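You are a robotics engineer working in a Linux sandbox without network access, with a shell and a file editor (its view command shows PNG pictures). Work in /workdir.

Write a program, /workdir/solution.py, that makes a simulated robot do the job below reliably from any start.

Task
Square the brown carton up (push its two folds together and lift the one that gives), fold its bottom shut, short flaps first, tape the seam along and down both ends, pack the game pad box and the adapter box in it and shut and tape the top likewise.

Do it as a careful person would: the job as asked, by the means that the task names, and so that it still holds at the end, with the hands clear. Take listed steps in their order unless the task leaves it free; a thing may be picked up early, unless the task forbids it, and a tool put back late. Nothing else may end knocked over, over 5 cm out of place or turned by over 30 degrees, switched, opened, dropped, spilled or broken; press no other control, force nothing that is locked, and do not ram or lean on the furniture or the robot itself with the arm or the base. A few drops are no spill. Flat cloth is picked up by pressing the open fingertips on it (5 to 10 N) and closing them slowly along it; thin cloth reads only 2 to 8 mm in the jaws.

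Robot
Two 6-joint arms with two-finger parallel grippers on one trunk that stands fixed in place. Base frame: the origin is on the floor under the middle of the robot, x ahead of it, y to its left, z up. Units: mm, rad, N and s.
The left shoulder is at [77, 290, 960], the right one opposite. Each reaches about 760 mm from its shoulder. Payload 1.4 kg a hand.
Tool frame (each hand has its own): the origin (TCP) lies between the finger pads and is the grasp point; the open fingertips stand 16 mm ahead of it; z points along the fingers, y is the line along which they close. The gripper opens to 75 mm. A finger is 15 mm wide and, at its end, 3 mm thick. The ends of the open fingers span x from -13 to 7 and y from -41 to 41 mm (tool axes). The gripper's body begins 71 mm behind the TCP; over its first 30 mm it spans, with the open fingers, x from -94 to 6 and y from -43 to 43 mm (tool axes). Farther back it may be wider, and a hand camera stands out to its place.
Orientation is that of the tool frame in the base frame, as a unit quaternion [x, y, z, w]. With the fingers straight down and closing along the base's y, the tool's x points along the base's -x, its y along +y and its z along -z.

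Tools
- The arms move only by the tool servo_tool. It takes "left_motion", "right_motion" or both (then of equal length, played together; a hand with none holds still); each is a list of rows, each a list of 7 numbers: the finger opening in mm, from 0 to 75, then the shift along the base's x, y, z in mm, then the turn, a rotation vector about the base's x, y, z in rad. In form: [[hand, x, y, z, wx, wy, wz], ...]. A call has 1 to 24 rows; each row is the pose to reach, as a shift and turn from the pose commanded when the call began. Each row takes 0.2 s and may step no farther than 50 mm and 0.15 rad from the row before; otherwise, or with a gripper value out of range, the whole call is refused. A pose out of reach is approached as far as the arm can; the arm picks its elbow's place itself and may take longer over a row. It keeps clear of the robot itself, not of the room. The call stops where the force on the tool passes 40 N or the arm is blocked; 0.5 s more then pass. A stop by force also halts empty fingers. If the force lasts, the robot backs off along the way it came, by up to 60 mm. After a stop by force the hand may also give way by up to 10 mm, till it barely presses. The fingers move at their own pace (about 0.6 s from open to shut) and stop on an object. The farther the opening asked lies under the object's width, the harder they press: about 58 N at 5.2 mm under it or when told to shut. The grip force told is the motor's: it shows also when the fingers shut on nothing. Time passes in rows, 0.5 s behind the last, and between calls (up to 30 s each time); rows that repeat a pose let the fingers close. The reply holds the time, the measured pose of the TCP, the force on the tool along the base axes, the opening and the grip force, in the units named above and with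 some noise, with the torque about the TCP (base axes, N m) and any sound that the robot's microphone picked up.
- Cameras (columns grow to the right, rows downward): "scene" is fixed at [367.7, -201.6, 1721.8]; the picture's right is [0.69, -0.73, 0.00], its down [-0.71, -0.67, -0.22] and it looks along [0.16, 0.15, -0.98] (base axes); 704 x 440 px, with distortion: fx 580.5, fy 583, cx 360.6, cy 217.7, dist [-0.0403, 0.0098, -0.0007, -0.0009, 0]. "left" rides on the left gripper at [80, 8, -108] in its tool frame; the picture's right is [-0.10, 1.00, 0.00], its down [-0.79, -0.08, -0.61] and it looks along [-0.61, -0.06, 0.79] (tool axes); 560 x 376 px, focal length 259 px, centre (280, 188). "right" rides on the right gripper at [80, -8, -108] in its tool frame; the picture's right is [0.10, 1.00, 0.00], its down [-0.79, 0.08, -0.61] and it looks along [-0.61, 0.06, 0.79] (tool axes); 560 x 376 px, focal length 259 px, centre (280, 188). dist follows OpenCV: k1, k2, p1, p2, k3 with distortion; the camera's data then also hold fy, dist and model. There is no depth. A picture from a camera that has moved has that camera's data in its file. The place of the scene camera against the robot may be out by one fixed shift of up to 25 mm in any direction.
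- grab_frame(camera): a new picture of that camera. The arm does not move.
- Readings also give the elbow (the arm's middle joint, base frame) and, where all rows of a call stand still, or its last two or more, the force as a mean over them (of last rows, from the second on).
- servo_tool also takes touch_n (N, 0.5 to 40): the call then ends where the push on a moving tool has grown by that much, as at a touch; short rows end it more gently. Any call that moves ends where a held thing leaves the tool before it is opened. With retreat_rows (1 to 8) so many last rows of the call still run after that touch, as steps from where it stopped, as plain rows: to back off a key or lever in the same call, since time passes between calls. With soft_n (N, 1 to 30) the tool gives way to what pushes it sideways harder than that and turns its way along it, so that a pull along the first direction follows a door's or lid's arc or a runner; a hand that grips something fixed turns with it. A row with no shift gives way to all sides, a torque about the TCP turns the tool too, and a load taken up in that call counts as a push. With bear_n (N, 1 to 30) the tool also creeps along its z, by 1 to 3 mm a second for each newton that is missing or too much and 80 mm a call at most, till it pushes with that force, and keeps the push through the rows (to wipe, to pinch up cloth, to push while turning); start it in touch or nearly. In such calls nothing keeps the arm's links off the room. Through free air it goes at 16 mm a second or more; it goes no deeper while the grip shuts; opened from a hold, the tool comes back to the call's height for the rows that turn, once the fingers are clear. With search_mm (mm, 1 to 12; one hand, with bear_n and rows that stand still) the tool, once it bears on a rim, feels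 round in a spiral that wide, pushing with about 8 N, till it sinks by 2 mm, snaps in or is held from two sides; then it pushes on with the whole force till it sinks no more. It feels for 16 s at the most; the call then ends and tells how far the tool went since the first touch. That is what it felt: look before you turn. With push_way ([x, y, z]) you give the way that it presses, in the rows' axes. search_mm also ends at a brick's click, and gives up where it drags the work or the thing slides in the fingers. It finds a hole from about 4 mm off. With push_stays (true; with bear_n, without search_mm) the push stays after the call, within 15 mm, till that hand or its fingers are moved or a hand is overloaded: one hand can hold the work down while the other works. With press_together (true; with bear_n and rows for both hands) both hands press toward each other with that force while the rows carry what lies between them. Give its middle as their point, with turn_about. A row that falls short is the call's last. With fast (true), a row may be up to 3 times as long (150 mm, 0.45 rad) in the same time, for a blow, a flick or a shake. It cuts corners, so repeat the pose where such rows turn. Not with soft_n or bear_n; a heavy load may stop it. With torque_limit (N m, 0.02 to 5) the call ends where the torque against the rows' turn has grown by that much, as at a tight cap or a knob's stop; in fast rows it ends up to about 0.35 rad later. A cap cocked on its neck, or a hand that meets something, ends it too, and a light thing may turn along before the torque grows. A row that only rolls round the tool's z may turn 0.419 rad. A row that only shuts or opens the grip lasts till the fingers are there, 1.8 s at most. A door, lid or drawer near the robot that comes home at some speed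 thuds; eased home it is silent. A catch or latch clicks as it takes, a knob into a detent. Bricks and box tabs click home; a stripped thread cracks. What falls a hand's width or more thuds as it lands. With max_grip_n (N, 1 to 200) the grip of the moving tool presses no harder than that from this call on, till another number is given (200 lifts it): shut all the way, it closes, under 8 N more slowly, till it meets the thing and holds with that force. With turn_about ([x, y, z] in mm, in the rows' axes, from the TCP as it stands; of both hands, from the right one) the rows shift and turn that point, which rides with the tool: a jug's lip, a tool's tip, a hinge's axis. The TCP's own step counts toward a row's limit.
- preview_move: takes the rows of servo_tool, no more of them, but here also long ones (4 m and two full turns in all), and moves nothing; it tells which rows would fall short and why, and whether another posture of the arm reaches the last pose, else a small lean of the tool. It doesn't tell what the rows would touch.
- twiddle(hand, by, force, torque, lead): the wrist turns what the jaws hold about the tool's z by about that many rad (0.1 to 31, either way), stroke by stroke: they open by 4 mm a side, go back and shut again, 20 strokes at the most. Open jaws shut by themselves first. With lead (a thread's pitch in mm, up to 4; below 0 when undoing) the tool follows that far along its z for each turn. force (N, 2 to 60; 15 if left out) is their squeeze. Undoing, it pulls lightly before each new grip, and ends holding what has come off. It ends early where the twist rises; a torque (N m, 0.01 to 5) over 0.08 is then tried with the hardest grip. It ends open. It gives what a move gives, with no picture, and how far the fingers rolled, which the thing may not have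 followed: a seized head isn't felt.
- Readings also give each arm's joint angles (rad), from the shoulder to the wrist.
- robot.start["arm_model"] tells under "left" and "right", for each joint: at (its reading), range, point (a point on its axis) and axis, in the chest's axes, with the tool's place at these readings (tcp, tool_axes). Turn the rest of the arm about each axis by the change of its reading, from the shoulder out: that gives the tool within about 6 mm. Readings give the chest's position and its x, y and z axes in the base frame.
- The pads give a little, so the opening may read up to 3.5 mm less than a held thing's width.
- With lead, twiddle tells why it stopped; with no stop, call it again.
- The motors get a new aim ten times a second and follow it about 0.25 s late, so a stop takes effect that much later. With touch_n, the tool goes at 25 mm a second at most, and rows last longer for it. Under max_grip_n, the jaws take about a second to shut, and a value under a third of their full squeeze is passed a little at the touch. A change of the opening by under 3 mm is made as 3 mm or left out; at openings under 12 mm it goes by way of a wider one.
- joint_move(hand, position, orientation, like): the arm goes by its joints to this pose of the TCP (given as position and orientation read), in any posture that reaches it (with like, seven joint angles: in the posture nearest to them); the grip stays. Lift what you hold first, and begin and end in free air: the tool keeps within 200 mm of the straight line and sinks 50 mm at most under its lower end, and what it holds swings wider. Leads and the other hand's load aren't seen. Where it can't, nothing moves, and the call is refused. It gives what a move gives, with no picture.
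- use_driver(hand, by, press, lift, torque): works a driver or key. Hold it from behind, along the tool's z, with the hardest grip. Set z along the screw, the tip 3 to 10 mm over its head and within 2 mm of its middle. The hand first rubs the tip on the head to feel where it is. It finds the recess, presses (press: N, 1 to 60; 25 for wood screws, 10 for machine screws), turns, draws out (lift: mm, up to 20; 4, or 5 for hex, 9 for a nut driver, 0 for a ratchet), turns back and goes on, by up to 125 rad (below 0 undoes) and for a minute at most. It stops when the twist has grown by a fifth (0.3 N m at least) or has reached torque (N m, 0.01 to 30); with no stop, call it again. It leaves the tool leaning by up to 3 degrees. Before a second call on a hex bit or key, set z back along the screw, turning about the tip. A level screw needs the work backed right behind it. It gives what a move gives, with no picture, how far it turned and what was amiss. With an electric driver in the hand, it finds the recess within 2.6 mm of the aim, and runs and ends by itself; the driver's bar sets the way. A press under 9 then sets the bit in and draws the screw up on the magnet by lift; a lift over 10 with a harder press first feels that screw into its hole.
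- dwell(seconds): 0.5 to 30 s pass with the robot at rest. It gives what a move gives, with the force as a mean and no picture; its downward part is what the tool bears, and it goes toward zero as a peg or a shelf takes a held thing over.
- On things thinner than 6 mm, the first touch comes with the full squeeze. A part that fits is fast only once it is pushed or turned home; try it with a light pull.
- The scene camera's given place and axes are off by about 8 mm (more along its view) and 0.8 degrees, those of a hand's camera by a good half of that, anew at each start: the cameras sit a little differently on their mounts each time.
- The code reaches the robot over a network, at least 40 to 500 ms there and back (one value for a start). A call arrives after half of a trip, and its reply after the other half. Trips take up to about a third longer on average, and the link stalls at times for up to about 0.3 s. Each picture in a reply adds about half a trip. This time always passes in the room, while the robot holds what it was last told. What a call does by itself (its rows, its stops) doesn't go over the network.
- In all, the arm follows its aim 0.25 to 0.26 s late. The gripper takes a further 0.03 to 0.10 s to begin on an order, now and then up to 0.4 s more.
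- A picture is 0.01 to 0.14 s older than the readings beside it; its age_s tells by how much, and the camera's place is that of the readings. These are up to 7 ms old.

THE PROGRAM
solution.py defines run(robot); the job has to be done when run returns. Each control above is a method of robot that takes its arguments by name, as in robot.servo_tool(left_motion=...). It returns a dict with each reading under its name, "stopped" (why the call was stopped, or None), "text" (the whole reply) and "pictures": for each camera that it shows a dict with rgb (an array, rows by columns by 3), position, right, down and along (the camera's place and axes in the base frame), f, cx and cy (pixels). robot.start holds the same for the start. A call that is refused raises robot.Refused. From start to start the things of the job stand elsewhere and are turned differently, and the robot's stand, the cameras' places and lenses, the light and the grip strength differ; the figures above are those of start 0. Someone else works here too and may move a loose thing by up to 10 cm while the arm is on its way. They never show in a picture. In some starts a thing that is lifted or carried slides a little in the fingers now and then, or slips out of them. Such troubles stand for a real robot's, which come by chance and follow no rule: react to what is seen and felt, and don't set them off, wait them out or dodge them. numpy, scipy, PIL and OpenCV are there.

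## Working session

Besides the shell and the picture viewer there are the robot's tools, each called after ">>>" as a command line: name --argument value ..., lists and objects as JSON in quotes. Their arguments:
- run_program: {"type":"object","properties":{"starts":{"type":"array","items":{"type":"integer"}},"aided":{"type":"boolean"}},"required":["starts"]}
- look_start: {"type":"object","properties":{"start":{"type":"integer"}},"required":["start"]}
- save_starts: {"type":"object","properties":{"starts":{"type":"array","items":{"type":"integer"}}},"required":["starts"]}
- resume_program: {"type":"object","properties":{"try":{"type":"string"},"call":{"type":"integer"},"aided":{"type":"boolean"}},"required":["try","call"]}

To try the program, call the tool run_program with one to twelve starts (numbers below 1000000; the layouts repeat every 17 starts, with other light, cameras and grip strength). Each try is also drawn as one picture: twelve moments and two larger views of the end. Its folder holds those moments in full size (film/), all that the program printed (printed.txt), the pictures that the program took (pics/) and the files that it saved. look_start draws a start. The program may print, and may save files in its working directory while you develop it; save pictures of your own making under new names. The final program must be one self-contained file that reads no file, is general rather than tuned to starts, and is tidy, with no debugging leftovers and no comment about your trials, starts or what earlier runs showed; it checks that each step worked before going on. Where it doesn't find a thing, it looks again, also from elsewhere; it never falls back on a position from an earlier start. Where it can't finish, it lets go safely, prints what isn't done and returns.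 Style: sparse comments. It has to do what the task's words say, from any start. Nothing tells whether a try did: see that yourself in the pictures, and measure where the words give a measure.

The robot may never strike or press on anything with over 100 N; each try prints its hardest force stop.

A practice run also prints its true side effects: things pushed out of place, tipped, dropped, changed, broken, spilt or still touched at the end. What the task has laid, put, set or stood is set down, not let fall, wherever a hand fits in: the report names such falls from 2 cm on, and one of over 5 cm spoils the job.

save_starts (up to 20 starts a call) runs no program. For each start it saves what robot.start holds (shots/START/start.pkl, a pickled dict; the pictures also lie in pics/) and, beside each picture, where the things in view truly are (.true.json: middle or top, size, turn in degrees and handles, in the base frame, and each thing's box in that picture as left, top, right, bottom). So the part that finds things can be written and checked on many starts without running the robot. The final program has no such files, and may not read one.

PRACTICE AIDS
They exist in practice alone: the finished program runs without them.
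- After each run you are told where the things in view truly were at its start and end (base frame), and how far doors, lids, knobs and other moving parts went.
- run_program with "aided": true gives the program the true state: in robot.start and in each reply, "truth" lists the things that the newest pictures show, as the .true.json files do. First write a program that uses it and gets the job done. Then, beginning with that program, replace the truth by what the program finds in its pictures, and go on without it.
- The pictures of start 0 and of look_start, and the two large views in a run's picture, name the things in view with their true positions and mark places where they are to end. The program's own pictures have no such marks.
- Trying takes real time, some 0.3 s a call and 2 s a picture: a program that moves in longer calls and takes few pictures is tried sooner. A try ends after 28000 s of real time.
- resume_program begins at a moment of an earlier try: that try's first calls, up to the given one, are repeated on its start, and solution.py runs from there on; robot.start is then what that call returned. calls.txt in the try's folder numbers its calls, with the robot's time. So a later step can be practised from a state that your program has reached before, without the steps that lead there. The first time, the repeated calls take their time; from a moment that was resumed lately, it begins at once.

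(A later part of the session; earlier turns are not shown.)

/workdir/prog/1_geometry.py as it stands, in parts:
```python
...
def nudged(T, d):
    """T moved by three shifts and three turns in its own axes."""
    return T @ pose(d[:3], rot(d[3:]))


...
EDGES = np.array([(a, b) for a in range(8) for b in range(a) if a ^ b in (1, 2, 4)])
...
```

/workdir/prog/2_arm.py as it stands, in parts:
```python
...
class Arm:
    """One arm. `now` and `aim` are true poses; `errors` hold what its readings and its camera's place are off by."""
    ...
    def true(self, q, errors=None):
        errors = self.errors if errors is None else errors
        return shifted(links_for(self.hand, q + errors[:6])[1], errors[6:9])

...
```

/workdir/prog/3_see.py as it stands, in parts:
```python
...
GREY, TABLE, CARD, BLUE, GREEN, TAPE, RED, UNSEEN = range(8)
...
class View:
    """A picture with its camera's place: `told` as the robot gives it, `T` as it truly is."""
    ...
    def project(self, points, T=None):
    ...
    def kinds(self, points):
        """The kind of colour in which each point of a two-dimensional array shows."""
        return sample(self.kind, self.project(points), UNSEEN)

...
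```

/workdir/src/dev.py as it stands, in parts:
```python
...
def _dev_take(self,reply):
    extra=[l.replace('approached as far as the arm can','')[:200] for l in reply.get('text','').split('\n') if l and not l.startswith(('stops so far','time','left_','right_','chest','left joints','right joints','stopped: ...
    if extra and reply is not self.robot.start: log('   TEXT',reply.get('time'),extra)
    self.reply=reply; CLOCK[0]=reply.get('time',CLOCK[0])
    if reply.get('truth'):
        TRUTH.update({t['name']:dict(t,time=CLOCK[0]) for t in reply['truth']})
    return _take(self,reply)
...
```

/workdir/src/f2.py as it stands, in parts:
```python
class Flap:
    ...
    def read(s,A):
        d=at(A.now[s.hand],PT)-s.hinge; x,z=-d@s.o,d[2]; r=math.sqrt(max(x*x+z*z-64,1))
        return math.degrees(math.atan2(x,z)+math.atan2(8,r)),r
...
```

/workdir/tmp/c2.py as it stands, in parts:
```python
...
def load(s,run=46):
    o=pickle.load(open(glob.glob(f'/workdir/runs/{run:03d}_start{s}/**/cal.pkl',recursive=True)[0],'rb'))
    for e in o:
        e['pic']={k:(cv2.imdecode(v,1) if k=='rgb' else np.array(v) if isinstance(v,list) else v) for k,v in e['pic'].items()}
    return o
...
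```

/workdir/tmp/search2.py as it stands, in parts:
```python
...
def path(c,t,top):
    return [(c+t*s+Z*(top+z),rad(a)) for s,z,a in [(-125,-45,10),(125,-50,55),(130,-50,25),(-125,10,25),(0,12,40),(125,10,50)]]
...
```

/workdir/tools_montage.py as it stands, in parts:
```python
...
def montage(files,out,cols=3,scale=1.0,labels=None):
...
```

```bash
cd /workdir; ls runs/053_start35 | head -20; for s in 35 36 38 39 41 42 44 47; do echo "== $s"; cut -c1-230 $(find runs/053_start$s -name log.txt); done; nproc
```

```text
calls.txt
errors.pkl
film
film.png
log.txt
pics
printed.txt
shot000.pkl
shot001.pkl
shot002.pkl
shot003.pkl
shot004.pkl
shot005.pkl
shot006.pkl
shot007.pkl
shot008.pkl
shot009.pkl
shot010.pkl
shot011.pkl
shot012.pkl
== 35
   TEXT None ['taken']
   TEXT None ['taken']
   TEXT None ['taken']
   TEXT None ['taken']
   TEXT None ['taken']
   TEXT None ['taken']
   TEXT None ['taken']
   TEXT None ['taken']
   TEXT None ['taken']
   TEXT None ['taken']
   TEXT None ['taken']
   TEXT None ['taken']
   TEXT None ['taken']
   TEXT None ['taken']
   TEXT None ['taken']
   TEXT None ['taken']
   TEXT None ['taken']
   TEXT None ['taken']
   TEXT None ['taken']
   TEXT None ['taken']
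   TEXT None ['taken']
   TEXT None ['taken']
calibrated [ 480 -104  -15] 0.95 [474.2 -83.7 -13.7] [279  93  97 123 131 157 115 144 171  66 124 128 146 110 145  92 111 146 164 128 113 279]
truth {'name': 'brown carton', 'centre': [480.0, -84.0, 742.0], 'size': [220.0, 101.0, 4.0], 'yaw': -104.0, 'tilt': 0, 'foot_top_z': [740.0, 743.0], 'time': 73.2} [73.2] 7.82
[ 0.3 -1.4  1.3  0.9  2.2  0.5] [ 3.6 -5.1  0.6 -0.3 -1.5  3.6] [-0.5  0.1  0. ]
[-0.1 -1.3  0.5 -0.8 -0.1  2.2] [-3.5  0.3 -2.  -3.3  4.3  5.3] [-0.1  0.4  0.5]
[-5.3  7.  -3. ] [-0.7 -0.2 -0.3]
   TEXT None ['taken']
   TEXT None ['taken']
   TEXT None ['taken']
   TEXT None ['taken']
   TEXT None ['taken']
   TEXT None ['taken']
   TEXT None ['taken']
   TEXT None ['taken']
== 36
   TEXT None ['taken']
   TEXT None ['taken']
   TEXT None ['taken']
   TEXT None ['taken']
   TEXT None ['taken']
   TEXT None ['taken']
   TEXT None ['taken']
   TEXT None ['taken']
   TEXT None ['taken']
   TEXT None ['taken']
   TEXT None ['taken']
   TEXT None ['taken']
   TEXT None ['taken']
   TEXT None ['taken']
   TEXT None ['taken']
   TEXT None ['taken']
   TEXT None ['taken']
   TEXT None ['taken']
   TEXT None ['taken']
   TEXT None ['taken']
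   TEXT None ['taken']
   TEXT None ['taken']
calibrated [ 264 -128   30] 0.83 [ 275.6 -116.9   32.8] [222 116  88 112  87  84  94 141 118 101 119 103 150 172 139  76 117   3  85 110 127 222]
truth {'name': 'brown carton', 'centre': [281.0, -117.0, 742.0], 'size': [220.0, 101.0, 4.0], 'yaw': -57.0, 'tilt': 0, 'foot_top_z': [740.0, 743.0], 'time': 28.5} [61.5] 6.07
[-0.8 -1.9  1.9  2.  -0.1 -3.6] [ 3.1 -8.3 -5.5 -2.6  4.7  1.9] [ 0.5 -0.3  0. ]
[-0.7 -1.3  0.1 -1.6 -1.1  0.2] [-7.3  0.7 -4.6 -1.4  6.3  3.9] [ 0.2 -0.3 -0.2]
[-18.   -4.6   4.6] [ 0.3  0.1 -0.1]
   TEXT None ['taken']
   TEXT None ['taken']
   TEXT None ['taken']
   TEXT None ['taken']
   TEXT None ['taken']
   TEXT None ['taken']
   TEXT None ['taken']
   TEXT None ['taken']
== 38
   TEXT None ['taken']
   TEXT None ['taken']
   TEXT None ['taken']
   TEXT None ['taken']
   TEXT None ['taken']
   TEXT None ['taken']
   TEXT None ['taken']
   TEXT None ['taken']
   TEXT None ['taken']
   TEXT None ['taken']
   TEXT None ['taken']
   TEXT None ['taken']
   TEXT None ['taken']
   TEXT None ['taken']
   TEXT None ['taken']
   TEXT None ['taken']
   TEXT None ['taken']
   TEXT None ['taken']
   TEXT None ['taken']
   TEXT None ['taken']
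   TEXT None ['taken']
   TEXT None ['taken']
calibrated [528 -92 -35] 0.88 [529.1 -80.1 -35.2] [274 158 143 105 124 110 114 109  91  88 198 171 131 171 135  81  89 156 131 100 116 276]
truth {'name': 'brown carton', 'centre': [537.0, -85.0, 742.0], 'size': [220.0, 101.0, 4.0], 'yaw': -125.0, 'tilt': 0, 'foot_top_z': [740.0, 743.0], 'time': 43.8} [66.1] 6.04
[-0.2 -1.7  0.3  1.7  0.9  0.5] [-3.5 -3.6 -8.7 -5.9  0.7 -7.4] [ 0.2 -0.   0.2]
[-0.6 -2.2  1.4  1.2 -1.7 -2.6] [ 4.5  6.4 -5.3  0.5 -1.2  1.1] [ 0.2  0.1 -0. ]
[ 7.5  5.5 -1.3] [ 0.3 -0.7 -0. ]
   TEXT None ['taken']
   TEXT None ['taken']
   TEXT None ['taken']
   TEXT None ['taken']
   TEXT None ['taken']
   TEXT None ['taken']
   TEXT None ['taken']
   TEXT None ['taken']
== 39
   TEXT None ['taken']
   TEXT None ['taken']
   TEXT None ['taken']
   TEXT None ['taken']
   TEXT None ['taken']
   TEXT None ['taken']
   TEXT None ['taken']
   TEXT None ['taken']
   TEXT None ['taken']
   TEXT None ['taken']
   TEXT None ['taken']
   TEXT None ['taken']
   TEXT None ['taken']
   TEXT None ['taken']
   TEXT None ['taken']
   TEXT None ['taken']
   TEXT None ['taken']
   TEXT None ['taken']
   TEXT None ['taken']
   TEXT None ['taken']
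   TEXT None ['taken']
   TEXT None ['taken']
calibrated [408 -80 -20] 0.89 [ 384.  -101.   -21.2] [230 131  89 135 100 147 113 119  93 138 152 179 157 129 134 142 108 166  87 104 128 230]
truth {'name': 'brown carton', 'centre': [394.0, -104.0, 742.0], 'size': [220.0, 101.0, 4.0], 'yaw': -111.0, 'tilt': 0, 'foot_top_z': [740.0, 743.0], 'time': 72.2} [72.2] 6.23
[-0.8 -1.9  0.9  2.1 -0.4  0.6] [-0.7 -2.9 -8.9 -6.6 -1.  -0.7] [0.2 0.1 0.3]
[-0.7 -1.4  1.9  1.6  0.1 -1.9] [ 7.4  8.   0.1 -0.9  2.3 -3.1] [-0.2  0.2  0.1]
[10.6 -7.4 -2.2] [ 0.1  0.9 -0. ]
   TEXT None ['taken']
   TEXT None ['taken']
   TEXT None ['taken']
   TEXT None ['taken']
   TEXT None ['taken']
   TEXT None ['taken']
   TEXT None ['taken']
   TEXT None ['taken']
== 41
   TEXT None ['taken']
   TEXT None ['taken']
   TEXT None ['taken']
   TEXT None ['taken']
   TEXT None ['taken']
   TEXT None ['taken']
   TEXT None ['taken']
   TEXT None ['taken']
   TEXT None ['taken']
   TEXT None ['taken']
   TEXT None ['taken']
   TEXT None ['taken']
   TEXT None ['taken']
   TEXT None ['taken']
   TEXT None ['taken']
   TEXT None ['taken']
   TEXT None ['taken']
   TEXT None ['taken']
   TEXT None ['taken']
   TEXT None ['taken']
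   TEXT None ['taken']
   TEXT None ['taken']
calibrated [ 456 -140   15] 0.88 [ 468.7 -159.6   15.6] [265  94 136 117 111 139 140 120 137 145 249 174 204  70 133 143  96 149  93 117 143 263]
truth {'name': 'brown carton', 'centre': [472.0, -162.0, 742.0], 'size': [220.0, 101.0, 4.0], 'yaw': -74.0, 'tilt': 0, 'foot_top_z': [740.0, 743.0], 'time': 77.1} [77.1] 6.76
[-0.3 -2.4  0.7 -0.6 -0.2 -0.9] [-6.2 -0.3 -9.2  0.1  7.9 -8.1] [-0.2  0.2  0.1]
[-1.  -2.   1.4 -0.5 -2.7  0.1] [ 3.6  2.1 -1.1  4.1  1.2 -3.4] [-0.1  0.2  0. ]
[-1.1 -2.1  6.3] [ 0.8  0.1 -0.6]
   TEXT None ['taken']
   TEXT None ['taken']
   TEXT None ['taken']
   TEXT None ['taken']
   TEXT None ['taken']
   TEXT None ['taken']
   TEXT None ['taken']
   TEXT None ['taken']
== 42
   TEXT None ['taken']
   TEXT None ['taken']
   TEXT None ['taken']
   TEXT None ['taken']
   TEXT None ['taken']
   TEXT None ['taken']
   TEXT None ['taken']
   TEXT None ['taken']
   TEXT None ['taken']
   TEXT None ['taken']
   TEXT None ['taken']
   TEXT None ['taken']
   TEXT None ['taken']
   TEXT None ['taken']
   TEXT None ['taken']
   TEXT None ['taken']
   TEXT None ['taken']
   TEXT None ['taken']
   TEXT None ['taken']
   TEXT None ['taken']
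   TEXT None ['taken']
   TEXT None ['taken']
calibrated [408 -44 -15] 0.89 [397.8 -17.  -13.9] [245 148 122 110  95 123   1 262 124 159 168 101  94 130 128 142 105  89 107  80 119 245]
truth {'name': 'brown carton', 'centre': [405.0, -14.0, 742.0], 'size': [220.0, 101.0, 4.0], 'yaw': -104.0, 'tilt': 0, 'foot_top_z': [740.0, 743.0], 'time': 48.0} [68.7] 5.61
[-0.3 -1.1  0.9  5.5 -0.7  2. ] [20.7 -3.3 -4.9 -0.7 -4.4  1.3] [-0.1 -0.4 -0.4]
[ 0.1 -1.7  1.  -3.3  0.8 -0.1] [-15.    0.2  -1.7   2.1   2.6  -2. ] [ 0.1 -0.1 -0.2]
[-9.1  0.9 -8. ] [ 0.8 -0.8 -0.2]
   TEXT None ['taken']
   TEXT None ['taken']
   TEXT None ['taken']
   TEXT None ['taken']
   TEXT None ['taken']
   TEXT None ['taken']
   TEXT None ['taken']
   TEXT None ['taken']
== 44
   TEXT None ['taken']
   TEXT None ['taken']
   TEXT None ['taken']
   TEXT None ['taken']
   TEXT None ['taken']
   TEXT None ['taken']
   TEXT None ['taken']
   TEXT None ['taken']
   TEXT None ['taken']
   TEXT None ['taken']
   TEXT None ['taken']
   TEXT None ['taken']
   TEXT None ['taken']
   TEXT None ['taken']
   TEXT None ['taken']
   TEXT None ['taken']
   TEXT None ['taken']
   TEXT None ['taken']
   TEXT None ['taken']
   TEXT None ['taken']
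   TEXT None ['taken']
   TEXT None ['taken']
calibrated [444 -20 -10] 0.82 [432.3 -19.1  -9.4] [288 109  91 135 149 113 131 118  61 181 159 169 102  75 231 109 178  85 140 144 132 291]
truth {'name': 'brown carton', 'centre': [428.0, -19.0, 742.0], 'size': [220.0, 101.0, 4.0], 'yaw': -100.0, 'tilt': 0, 'foot_top_z': [740.0, 743.0], 'time': 27.7} [66.4] 6.6
[-0.4 -1.9  0.7 -0.8 -0.2  0.8] [ 4.5 -2.4 -5.4 -3.8  4.3  3.3] [ 0.3 -0.1  0. ]
[-0.4 -1.2  0.9 -3.6 -0.8 -4.2] [-4.3  2.8 -1.   1.1 -0.2  5.9] [ 0.1 -0.2 -0.3]
[ 1.7 -1.7 -4.7] [-0.4 -0.5 -0.1]
   TEXT None ['taken']
   TEXT None ['taken']
   TEXT None ['taken']
   TEXT None ['taken']
   TEXT None ['taken']
   TEXT None ['taken']
   TEXT None ['taken']
   TEXT None ['taken']
== 47
   TEXT None ['taken']
   TEXT None ['taken']
   TEXT None ['taken']
   TEXT None ['taken']
   TEXT None ['taken']
   TEXT None ['taken']
   TEXT None ['taken']
   TEXT None ['taken']
   TEXT None ['taken']
   TEXT None ['taken']
   TEXT None ['taken']
   TEXT None ['taken']
   TEXT None ['taken']
   TEXT None ['taken']
   TEXT None ['taken']
   TEXT None ['taken']
   TEXT None ['taken']
   TEXT None ['taken']
   TEXT None ['taken']
   TEXT None ['taken']
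   TEXT None ['taken']
   TEXT None ['taken']
calibrated [444  -8  15] 0.9 [439.7 -11.3  16.1] [292 138  66 208 135 121 148 106 229 187 140 135 187 118 142 163 115 169 133 154 166 292]
truth {'name': 'brown carton', 'centre': [447.0, -14.0, 742.0], 'size': [220.0, 101.0, 4.0], 'yaw': -74.0, 'tilt': 0, 'foot_top_z': [740.0, 743.0], 'time': 50.5} [67.2] 5.78
[-0.4 -2.2  0.9 -2.4 -0.5 -0.3] [-16.    0.7  -7.2  -3.9   6.7   0.3] [0.7 0.  0.2]
[-0.2 -1.4  0.7  2.9 -1.2 -4. ] [11.5  2.4 -6.5  1.3  3.7  0.2] [0.3 0.6 0.2]
[ 9.2 -6.   5.8] [-0.3 -0.1  0.8]
   TEXT None ['taken']
   TEXT None ['taken']
   TEXT None ['taken']
   TEXT None ['taken']
   TEXT None ['taken']
   TEXT None ['taken']
   TEXT None ['taken']
   TEXT None ['taken']
2
```

```bash
cd /workdir; for f in e19 e21 e22; do echo "#### $f"; cat src/$f.py; done; cat tools_montage.py
```

```text
#### e19
def run(robot):
    A=Arms(robot); resume(A,39); snap(A,'s'); C=carton(A)
    c0=C[:3,3]-Z*(47+21); k0=math.degrees(math.atan2(C[1,0],C[0,0]))-36.3; c1=vec(400,-70,0)
    def V(c,k,th,pl,pr,**kw):
        B=rolled(c,k,th); return dict(left=vee('left',B,pl,16,68,**kw),right=vee('right',B,pr,16,68,**kw))
    def way(L): return {h:[v[h] for v in L] for h in HANDS}
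    def rep(tag,c,k,th):
        B=rolled(c,k,th); log(tag,*[np.r_[at(inv(B),at(A.now[h],PT)),exerted(A,h,PT)@B[:3,:3]] for h in HANDS],A.reply['stopped'] or ''); snap(A,tag)
    A.go(left=shifted(A.cmd['left'],vec(-20,60,70)),right=shifted(A.cmd['right'],vec(-20,-60,0)))
    A.swing(grip={'left':68,'right':68},**V(c0+Z*90,k0,0,35,38,out=60))
    A.go(**way([V(c0,k0,0,35,38,out=35),V(c0,k0,0,35,38,out=6)]),step=10,rest=1)
    A.go(**way([V(c0,k0,0,35,38,f=1),V(c0,k0,0,35,38,f=6)]),step=2,rest=2); rep('grip',c0,k0,0)
    plan=[(0,10,900,30,32),(30,10,925,22,20),(60,10,932,0,0),(90,5,930,-20,-22),(120,0,915,-25,-25),(150,-8,890,-30,-30),(180,-10,835,-38,-40),(180,-10,812,-38,-40)]
    last=(0,k0,c0[2],35,38); lc=c0*vec(1,1,0)
    for p in plan:
        L=[]
        for t in np.linspace(0,1,7)[1:]:
            th,k,z,pl,pr=vec(*last)*(1-t)+vec(*p)*t; c=lc*(1-t)+c1*t+Z*z; L.append(V(c,k,th,pl,pr,f=6))
        A.go(**way(L),step=10,turn=0.07,rest=1); rep('th%d'%th,c,k,th); last=p; lc=c1
    A.go(**way([V(c,k,th,pl,pr,f=1),V(c,k,th,pl,pr,out=10),V(c+Z*30,k,th,pl,pr,out=50)]),step=5); snap(A,'free')
#### e21
def upright(A):
    t=TRUTH['brown carton']; n=rot(Z*rad(t['yaw']+90))@X; c=vec(*t['centre'][:2],839.5)-81.5*n
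    yaw=math.degrees(wrap(rad(t['yaw']+90),math.pi)); log('C',c,yaw); return pose(c,rot(Z*rad(yaw)))
def pack(A,name,half,lane):
    snap(A,'box',('scene','left'),(name,'brown carton')); C=upright(A); t=TRUTH[name]
    T=pose((*t['centre'][:2],740+2*half-4),aim(-Z,rot(Z*rad(t['yaw']+90))@-X))
    T=T@pose((26 if half==20 else 22,0,0))
    A.swing(left=shifted(T,Z*70),grip={'left':75}); A.go(left=T,step=10,rest=2); A.fingers(left=0,options=dict(max_grip_n=15)); st(A,'grip',['left'])
    def P(x,y,z,lean,phi=0):
        return C@pose((x,y,z-839.5),rot(Y*rad(-lean))@rot(X*rad(-phi))@aim(-Z,-Y))
    le=8 if lane>0 else 2; zb=747+2*half-4
    A.go(left=[shifted(T,Z*60),turned(shifted(T,vec(-60,20,220)),Y*-.35,T[:3,3]+vec(-60,20,220))],step=15); A.swing(left=P(-60,0,995,25)); 
    A.go(left=[P(0,0,985,20),P(0,-8,900,10),P(lane*.8,-10,850,le+1),P(lane,4,825,le)],step=10,rest=1); st(A,'in',['left']); snap(A,'in',('scene','left'),(name,'brown carton'))
    A.go(left=loaded('left',P(lane,4,zb-3,le),(Z*0.1,PT)),step=5,rest=2); st(A,'down',['left']); snap(A,'down',('scene',),(name,'brown carton'))
    A.fingers(left=68); A.go(left=[P(lane,4,830,le),P(lane*.5,0,860,le+2),P(0,0,900,10),P(0,0,965,20),P(-130,0,965,25)],step=12); snap(A,'out',('scene','left'),(name,'brown carton'))
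def run(robot):
    A=Arms(robot); resume(A,48)
    A.go(left=shifted(A.cmd['left'],vec(0,30,80)),right=shifted(A.cmd['right'],vec(-30,-40,80)))
    A.swing(right=tipat(vec(200,-400,990),pointing(-20,85)),left=tipat(vec(380,200,900),pointing(0,85)))
    pack(A,'game pad box',20,42); pack(A,'adapter box',25,-28)
    A.swing(left=tipat(vec(300,290,990),pointing(0,80))); snap(A,'packed'); C=upright(A)
    c0=C[:2,3]; y0=math.degrees(math.atan2(C[1,0],C[0,0])); c1=(415,-85); N=lambda c,y,dz=0,h=90:near(c,y,dz,h,843.5)
    K=lambda dz,tw:flapgrip(at(pose((*c0,843.5+dz),rot(Z*rad(y0))),vec(-81.5,0,0)),y0,90,-1,56,tw)
    A.swing(right=K(62,-25),grip={'right':50}); A.go(right=[K(30,-12),K(0,-3)],step=10,rest=1); A.fingers(right=0)
    A.go(right=[N(c0,y0,2),N(c1,0,2)],step=6,turn=0.05,rest=2); st(A,'yaw',['right']); snap(A,'yaw'); A.fingers(right=40); A.go(right=N(c1,0,70,80),step=15)
    A.swing(right=tipat(vec(430,-300,1000),pointing(50,50)),grip={'right':75}); snap(A,'free',names=('brown carton','game pad box','adapter box')); C=upright(A) if not hasattr(robot,'pics') else pose((415,-85,839.5))
    CC={'left':C@pose((-25,0,0)),'right':C}
    A.swing(grip={'left':0},**{h:short(CC[h],h,0,45) for h in HANDS})
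    A.go(rest=2,**{h:short(CC[h],h,0,12) for h in HANDS}); last=0
    for a,f in ((10,1),(60,3),(115,3),(152,4)):
        A.go(step=6,rest=2,**{h:[short(CC[h],h,min(t,105) if h=='left' else t,0,f=f) for t in np.linspace(last,a,6)[1:]] for h in HANDS}); snap(A,'a%d'%a); last=a
    Lh=loaded('left',C@tipat(vec(-30,66,0),pointing(-90,38)),(-Z*4,PT))
    A.go(step=8,left=Lh,right=[short(C,'right',t) for t in (130,110,90,70)]+[short(C,'right',60,50)],rest=2); snap(A,'back',names=('brown carton','game pad box','adapter box'))
    Cn=upright(A) if not hasattr(robot,'pics') else C; y0=math.degrees(math.atan2(Cn[1,0],Cn[0,0]))
    def Fp(a,out=56,tw=0):
        return flapgrip(at(Cn,vec(81.5,-62,4)),y0,90-a,-1,out,tw)
    A.go(right=shifted(A.cmd['right'],vec(0,-50,70)))
    A.swing(right=Fp(0,112,-20),grip={'right':40}); A.go(right=Fp(0,56,-20),step=10,rest=1); A.fingers(right=0,options=dict(max_grip_n=200)); snap(A,'pinch')
    def W(a):
        T=Fp(a,56,-20); q=joints_for('right',T)[0]; m=-Cn[:3,1]*0.5
        return links_for('right',q+jacobian('right',q).T@np.r_[0,0,-3,m]/STIFF)[1]
    for a in (15,30,42,52):
        A.go(right=W(a),step=5,turn=0.04,rest=1); st(A,'tw%d'%a,['right']); snap(A,'tw%d'%a)
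    A.go(right=Fp(29,56,-20),step=5,turn=0.05,rest=1); A.fingers(right=30); A.go(right=Fp(27,115,-20),step=10); snap(A,'tucked')
    A.go(left=[A.cmd['left']@pose((0,0,-20)),shifted(A.cmd['left']@pose((0,0,-60)),Z*20)],step=10); snap(A,'let')
    C=upright(A) if not hasattr(robot,'pics') else C; c0=C[:2,3]; y0=math.degrees(math.atan2(C[1,0],C[0,0])); c1=(415,-80)
    A.go(left=shifted(A.cmd['left'],vec(0,60,70)),right=shifted(A.cmd['right'],vec(-30,-30,30)))
    A.swing(left=tipat(vec(430,190,980),pointing(-70,45)),right=N(c0,y0,62,80),grip={'right':40,'left':0}); A.go(right=N(c0,y0),step=10,rest=1); A.fingers(right=0)
    A.go(right=[N(c0,y0,2),N(c1,30,2)],step=6,turn=0.05,rest=2); A.fingers(right=40); A.go(right=N(c1,30,62,85),step=15)
    M=lambda y,dz=0:flapgrip(at(pose((*c1,843.5+dz),rot(Z*rad(y))),vec(-81.5,0,0)),y,90,1,56,3)
    A.swing(right=M(30,62)); A.go(right=M(30),step=10,rest=1); A.fingers(right=0)
    A.go(right=[M(30,2),M(63,2)],step=6,turn=0.05,rest=2); A.fingers(right=40); A.go(right=M(63,62),step=15)
    C=pose((*c1,839.5),rot(Z*rad(63)))
    R=Flap(C,'right',-X,80,4,0,([18,70],[76,66])); A.swing(right=R.pose(0,110,35),grip={'right':75}); snap(A,'turned',names=('brown carton','game pad box','adapter box'))
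    if not hasattr(robot,'pics'): C=upright(A)
    L=Flap(C,'left',X,80,4,-155,([0,70],[30,40])); R=Flap(C,'right',-X,80,4,0,([18,70],[76,66])); RB=Flap(C,'right',-X,80,4,0,([0,1],[40,40]))
    A.swing(left=L.pose(0,60,30)); A.go(left=L.pose(0,-8,12),right=R.pose(0,58,25)); A.go(step=8,left=L.pose(0,-8,2),right=R.pose(0,58,8))
    fold(A,R,L,-8,88); snap(A,'near')
    A.go(step=10,right=[R.pose(60,55,5),R.pose(35,45,15),RB.pose(0,10,15),RB.pose(0,-6,0)],left=[L.pose(0,-8,10),L.pose(0,58,6),L.pose(15,58,6)]); snap(A,'between')
    fold(A,L,RB,-6,88,a=20); snap(A,'far')
    A.go(step=10,left=[L.pose(60,58,10),L.pose(35,60,30)],right=RB.pose(0,20,30)); snap(A,'up')
#### e22
def upright(A):
    t=TRUTH['brown carton']; n=rot(Z*rad(t['yaw']+90))@X; c=vec(*t['centre'][:2],839.5)-81.5*n
    yaw=math.degrees(wrap(rad(t['yaw']+90),math.pi)); log('C',c,yaw); return pose(c,rot(Z*rad(yaw)))
def pin(C,f=0,dz=0,ff=0,x=10,t=-45):
    yaw=math.degrees(math.atan2(C[1,0],C[0,0]))
    return loaded('left',C@tipat(vec(x,t,4+5+dz),pointing(-100-yaw,40)),(-Z*f+C[:3,1]*ff,PT))
def run(robot):
    A=Arms(robot); resume(A,51); snap(A,'s'); C=upright(A)
    L=Flap(C,'left',X,80,4,-155,([0,70],[30,40])); R=Flap(C,'right',-X,80,4,0,([18,70],[76,66])); RB=Flap(C,'right',-X,80,4,0,([0,1],[40,40]))
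    A.go(step=8,left=L.pose(35,58,6),right=RB.pose(0,-6,0))
    fold(A,L,RB,-6,85,a=35); A.go(left=L.pose(90,58,0,9),right=RB.pose(0,-6,0),rest=2); robot.dwell(seconds=6); snap(A,'far')
    A.go(step=10,left=[L.pose(70,58,5),L.pose(45,58,20),L.pose(10,30,25),L.pose(0,-8,8),L.pose(0,-8,0)],right=[RB.pose(0,0,20),RB.pose(0,40,30),R.pose(20,58,25),R.pose(32,58,8)]); snap(A,'swap')
    fold(A,R,L,-8,85,a=30); A.go(right=R.pose(90,55,0,9),left=L.pose(0,-8,10),rest=2); robot.dwell(seconds=6); snap(A,'near'); C=upright(A)
    A.go(right=Flap(C@pose((0,-52,0)),'right',-X,80,4,0,([18,70],[76,66])).pose(90,55,0,4),step=8)
    R=Flap(C@pose((0,-52,0)),'right',-X,80,4,0,([18,70],[76,66])); A.go(right=R.pose(90,55,0,9),left=shifted(A.cmd['left'],vec(0,30,110))); snap(A,'slid'); C=upright(A)
    A.swing(left=straddle(C,dz=75,x=15),grip={'left':75})
    A.go(step=7,left=[straddle(C,dz=50,x=15),straddle(C,dz=25,x=12,f=3),straddle(C,dz=5,x=6,f=6),straddle(C,f=10)],rest=2); snap(A,'down'); log(at(inv(C),at(A.now['left'],PT)))
    A.go(left=straddle(C,f=16),rest=2)
    A.go(step=10,right=[R.pose(90,55,0,0),R.pose(90,55,50)]); snap(A,'hold'); log(at(inv(C),at(A.now['left'],PT)))
    C=upright(A)
    A.swing(right=tipat(vec(380,-330,950),pointing(20,60)))
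    T=lying(433,-503,51)@hold(70,-1)
    A.swing(right=shifted(T,Z*90),grip={'right':55}); A.go(right=T,step=12,rest=2); A.fingers(right=0); A.go(right=shifted(T,Z*150),step=14)
    A.swing(right=gun(C,-190,60,20)); grep(A,C,'ready'); snap(A,'ready',('scene','left','right'))
    g=lambda s,z,al,f=(0,0,0):gun(C,s,z,al,f,x=-3)
    A.go(right=[g(-150,0,15),g(-140,-48,15)],step=15); grep(A,C,'low')
    A.go(right=g(-125,-48,15,(0,6.5,0)),step=6,rest=3); grep(A,C,'wall')
    A.go(right=[g(-125,-25,15,(0,6.5,1)),g(-125,0,20,(0,6.5,1))],step=5); grep(A,C,'w3')
    A.go(right=[g(-121.5,8.5,22,(0,5,-4)),g(-113,12,24,(0,2,-7)),g(-95,12,25,(0,0,-8)),g(-72,12,25,(0,0,-8))],step=5); grep(A,C,'top'); snap(A,'top',('scene','left'))
    A.go(left=[straddle(C,f=0),straddle(C,dz=15,t=130),straddle(C,dz=40,t=170,x=200)],step=15); A.swing(left=pin(C,dz=70,x=260,t=90),grip={'left':0}); snap(A,'left')
    A.go(right=[g(-20,12,36,(0,0,-8)),g(95,12,38,(0,0,-8))],step=8); grep(A,C,'t95')
    A.go(left=[pin(C,dz=50,x=120,t=-30),pin(C,dz=15)],step=15); A.go(left=pin(C,f=16),step=8,rest=2); grep(A,C,'pin'); snap(A,'pin',('scene','left'))
    A.go(right=[g(113,12,42,(0,0,-7)),g(121.5,8.5,48,(0,0,-4)),g(125,0,52,(0,-1,-2)),g(125,-10,54,(0,-2,-1))],step=4); grep(A,C,'edge')
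    A.go(right=g(125,-12,54,(0,-6,-1)),left=pin(C,f=16,ff=3.5),step=5); grep(A,C,'on')
    A.go(right=g(125,-55,54,(0,-6,-1)),step=5); grep(A,C,'w55'); snap(A,'w55',('scene','left'))
    A.heard=[]
    for al in (46,40,34,26):
        A.go(right=g(125,-55,al,(0,-4.5,-1)),turn=0.04); grep(A,C,'al%d'%al)
        if 'snap' in A.heard: break
    A.go(right=g(160,-45,30),left=pin(C,f=10),step=6); grep(A,C,'away')
    A.go(left=[pin(C),pin(C,dz=40,x=100),pin(C,dz=70,x=230,t=40)],step=15)
    A.go(right=[g(160,50,25),g(60,80,20),g(-190,80,20)],step=15); snap(A,'done')
    A.swing(left=tipat(at(C,vec(0,165,60)),pointing(-35,55)),grip={'left':75}); snap(A,'ends',('left','scene'))
import sys
from PIL import Image, ImageDraw
def montage(files,out,cols=3,scale=1.0,labels=None):
    ims=[Image.open(f).convert('RGB') if isinstance(f,str) else Image.fromarray(f) for f in files]
    w=max(i.width for i in ims);h=max(i.height for i in ims)
    w=int(w*scale);h=int(h*scale)
    rows=(len(ims)+cols-1)//cols
    M=Image.new('RGB',(w*cols,h*rows))
    for k,i in enumerate(ims):
        i=i.resize((int(i.width*scale),int(i.height*scale)),Image.LANCZOS)
        d=ImageDraw.Draw(i); d.text((3,3),labels[k] if labels else (files[k][-28:] if isinstance(files[k],str) else str(k)),fill=(255,255,0))
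        M.paste(i,((k%cols)*w,(k//cols)*h))
    M.save(out)
if __name__=='__main__':
    montage(sys.argv[4:],sys.argv[1],int(sys.argv[2]),float(sys.argv[3]))
```

```bash
cd /workdir; sed -i "s/'stopped: None','truth'))\]/'stopped: None','truth','taken'))]/" src/dev.py
cat > lib.py <<'E'
import sys,glob,pickle,os,numpy as np,cv2
sys.path.insert(0,'/workdir')
src=''.join(open(f).read() for f in sorted(glob.glob('/workdir/prog/*.py')))
exec(compile(src,'prog','exec'),globals())
def log(*a):
    with np.printoptions(precision=1,suppress=True,linewidth=220):
        print(*[round(float(v),2) if isinstance(v,(float,np.floating)) else v for v in a])
from tools_montage import montage
def rundir(run,start=None):
    return sorted(glob.glob('/workdir/runs/%03d_*%s'%(run,'' if start is None else 'start%d'%start)))[0]
def shot(d,n,errors=None):
    s=pickle.load(open('%s/shot%03d.pkl'%(d,n),'rb')); p=dict(s['pic']); p['rgb']=cv2.imdecode(p['rgb'],1)[:,:,::-1].copy()
    v=View(s['cam'],p); v.rgb=p['rgb']; v.T=s['T']; v.posture=s['posture']; v.mount=s['mount']; v.s=s; v.truth={t['name']:t for t in s['truth'] or []}
    if errors is not None:
        if v.camera=='scene': v.T=nudged(v.told,errors['scene'])
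        else: v.T=nudged(Arm(v.camera).true(v.posture,errors[v.camera])@v.mount,errors[v.camera][9:])
    return v
def shots(d,errors=None): return [shot(d,int(f[-7:-4]),errors) for f in sorted(glob.glob(d+'/shot*.pkl'))]
def draw(v,blocks,colour=(255,0,255),scale=1,im=None):
    im=cv2.resize(v.rgb,None,fx=scale,fy=scale,interpolation=cv2.INTER_CUBIC) if im is None else im
    for c in (v.project(blocks)+0.5)*scale-0.5:
        for a,b in EDGES: cv2.line(im,tuple(np.round(c[a]*16).astype(int).clip(-1e6,1e6).astype(int).tolist()),tuple(np.round(c[b]*16).clip(-1e6,1e6).astype(int).tolist()),colour,1,cv2.LINE_AA,4)
    return im
PAL=np.array([(150,150,150),(40,110,90),(200,150,80),(40,60,220),(20,200,40),(255,230,0),(255,0,0),(0,0,0)],np.uint8)
E
cat > tmp/v1.py <<'E'
from lib import *
ims=[]
for s in (36,41,44):
    d=rundir(53,s); e=pickle.load(open(d+'/errors.pkl','rb'))
    for n in (21,22,24,25,26,28):
        ims.append(shot(d,n,e).rgb)
montage(ims,'tmp/a.png',3,0.8)
E
PYTHONPATH=. python3 tmp/v1.py
```

```text
Traceback (most recent call last):
  File "/workdir/tmp/v1.py", line 1, in <module>
    from lib import *
  File "/workdir/tmp/lib.py", line 3, in <module>
    import cv2
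ModuleNotFoundError: No module named 'cv2'
```

View /workdir/tmp/a.png

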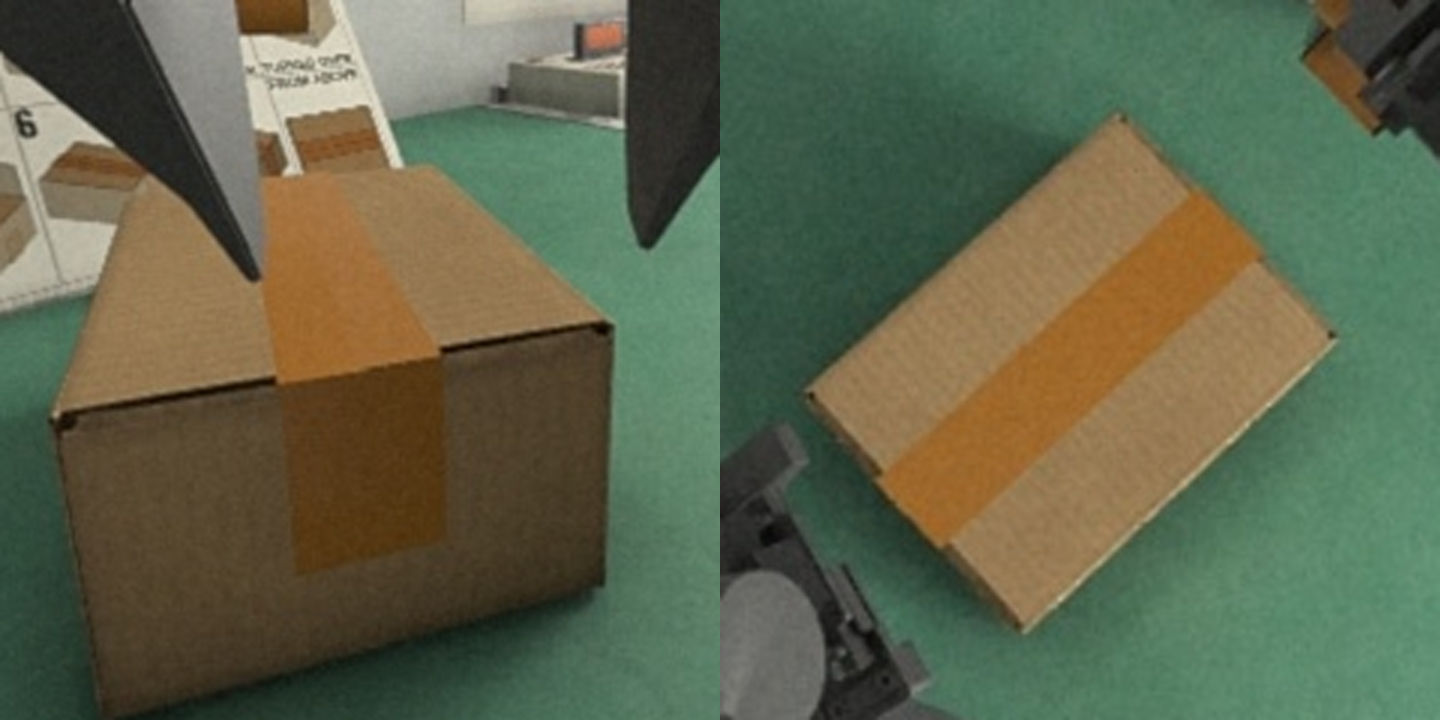

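```bash
cd /workdir; mv lib.py devlib.py; mkdir -p w; cat > p <<'E'
#!/bin/bash
# run stdin as python with devlib loaded
cd /workdir; (echo "from devlib import *"; cat) > w/_s.py; PYTHONPATH=/workdir:$PYTHONPATH python3 w/_s.py
E
chmod +x p
./p <<'E'
ims=[]
for s in (36,41,44):
    d=rundir(53,s); e=pickle.load(open(d+'/errors.pkl','rb'))
    for n in (21,22,24,25,26,28):
        ims.append(shot(d,n,e).rgb)
montage(ims,'tmp/a.png',3,0.8)
E
```

```text
(no output)
```

View /workdir/tmp/a.png

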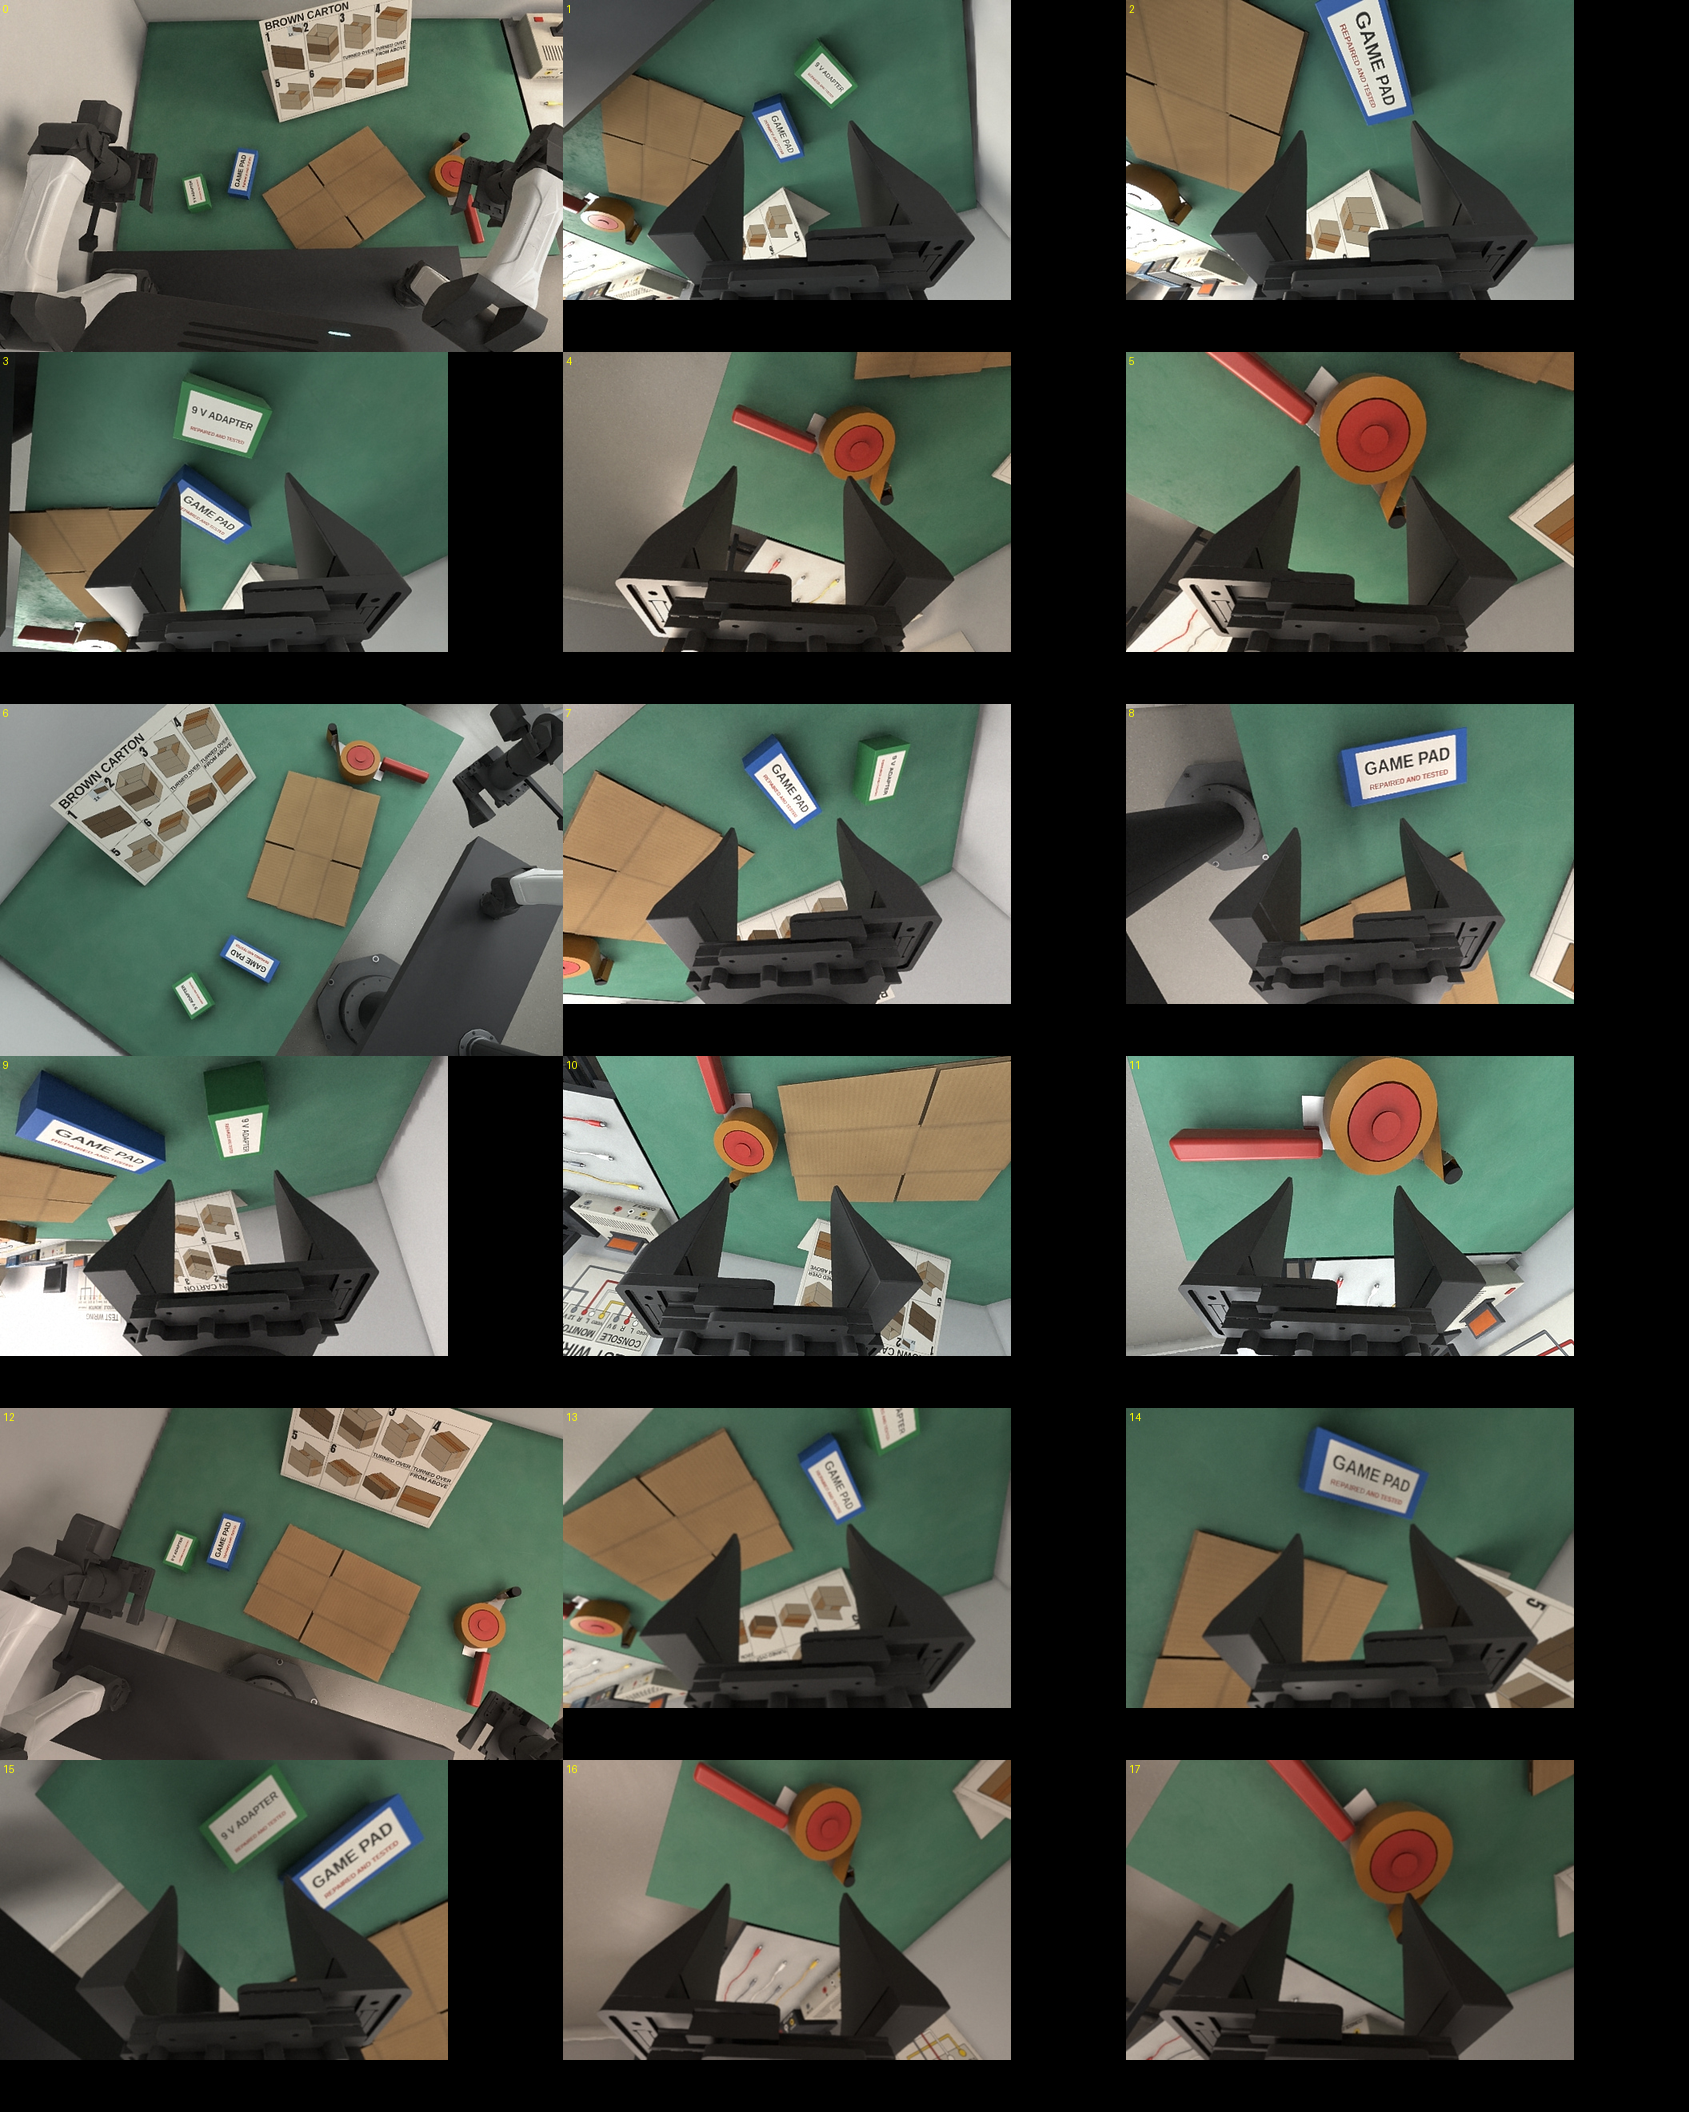

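```bash
cd /workdir; ./p <<'E'
import json
for s in sorted(os.listdir('shots'),key=int):
    L={}
    for f in glob.glob(f'shots/{s}/pics/*.true.json'):
        j=json.load(open(f)); j=j if isinstance(j,list) else j.get('things',j)
        for t in j: L[t['name']]=t
    t=L.get('leaflet')
    if t: print(s,{k:v for k,v in t.items() if k in('centre','size','yaw','tilt','foot_top_z')})
print(sorted(L))
ims=[]
for s in (35,36,38,39,41,42,44,47):
    d=rundir(53,s); e=pickle.load(open(d+'/errors.pkl','rb')); V=shots(d,e)[:22]
    xs,ys=np.arange(100,1000,4.),np.arange(-760,560,4.)
    P=np.stack(np.meshgrid(xs[::-1],ys[::-1],[740.],indexing='ij'),-1)[:,:,0]
    K=np.array([v.kinds(P) for v in V]); n=(K==TABLE).sum(0); seen=(K!=UNSEEN).sum(0)
    im=np.zeros(n.shape+(3,),np.uint8); im[...,1]=np.minimum(n*60,255); im[...,0]=np.minimum(seen*10,150)
    ims.append(im)
    for v in V:
        if 'leaflet' in v.truth: t=v.truth['leaflet']; print(s,t['centre'],t['size'],t['yaw']); break
montage(ims,'tmp/a.png',4,1)
E
```

```text
2 {'centre': [708.0, -180.0, 873.0], 'size': [420.0, 193.0, 265.0], 'yaw': -73.0, 'tilt': 0, 'foot_top_z': [740.0, 1005.0]}
['adapter box', 'brown carton', 'brown carton back bottom flap', 'brown carton back top flap', 'brown carton back wall', 'brown carton front bottom flap', 'brown carton front top flap', 'brown carton inside', 'brown carton left bottom flap', 'brown carton left top flap', 'brown carton left wall', 'brown carton right bottom flap', 'brown carton right top flap', 'brown carton right wall', 'game pad box']
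35 [868.0, -191.0, 873.0] [420.0, 193.0, 265.0] -99.0
36 [708.0, -180.0, 873.0] [420.0, 193.0, 265.0] -73.0
38 [841.0, -191.0, 873.0] [420.0, 193.0, 265.0] -94.0
39 [744.0, -93.0, 873.0] [420.0, 193.0, 265.0] -107.0
41 [867.0, -129.0, 873.0] [420.0, 193.0, 265.0] -99.0
42 [818.0, -79.0, 873.0] [420.0, 193.0, 265.0] -80.0
44 [782.0, -84.0, 873.0] [420.0, 193.0, 265.0] -93.0
47 [816.0, -73.0, 873.0] [420.0, 193.0, 265.0] -74.0
```

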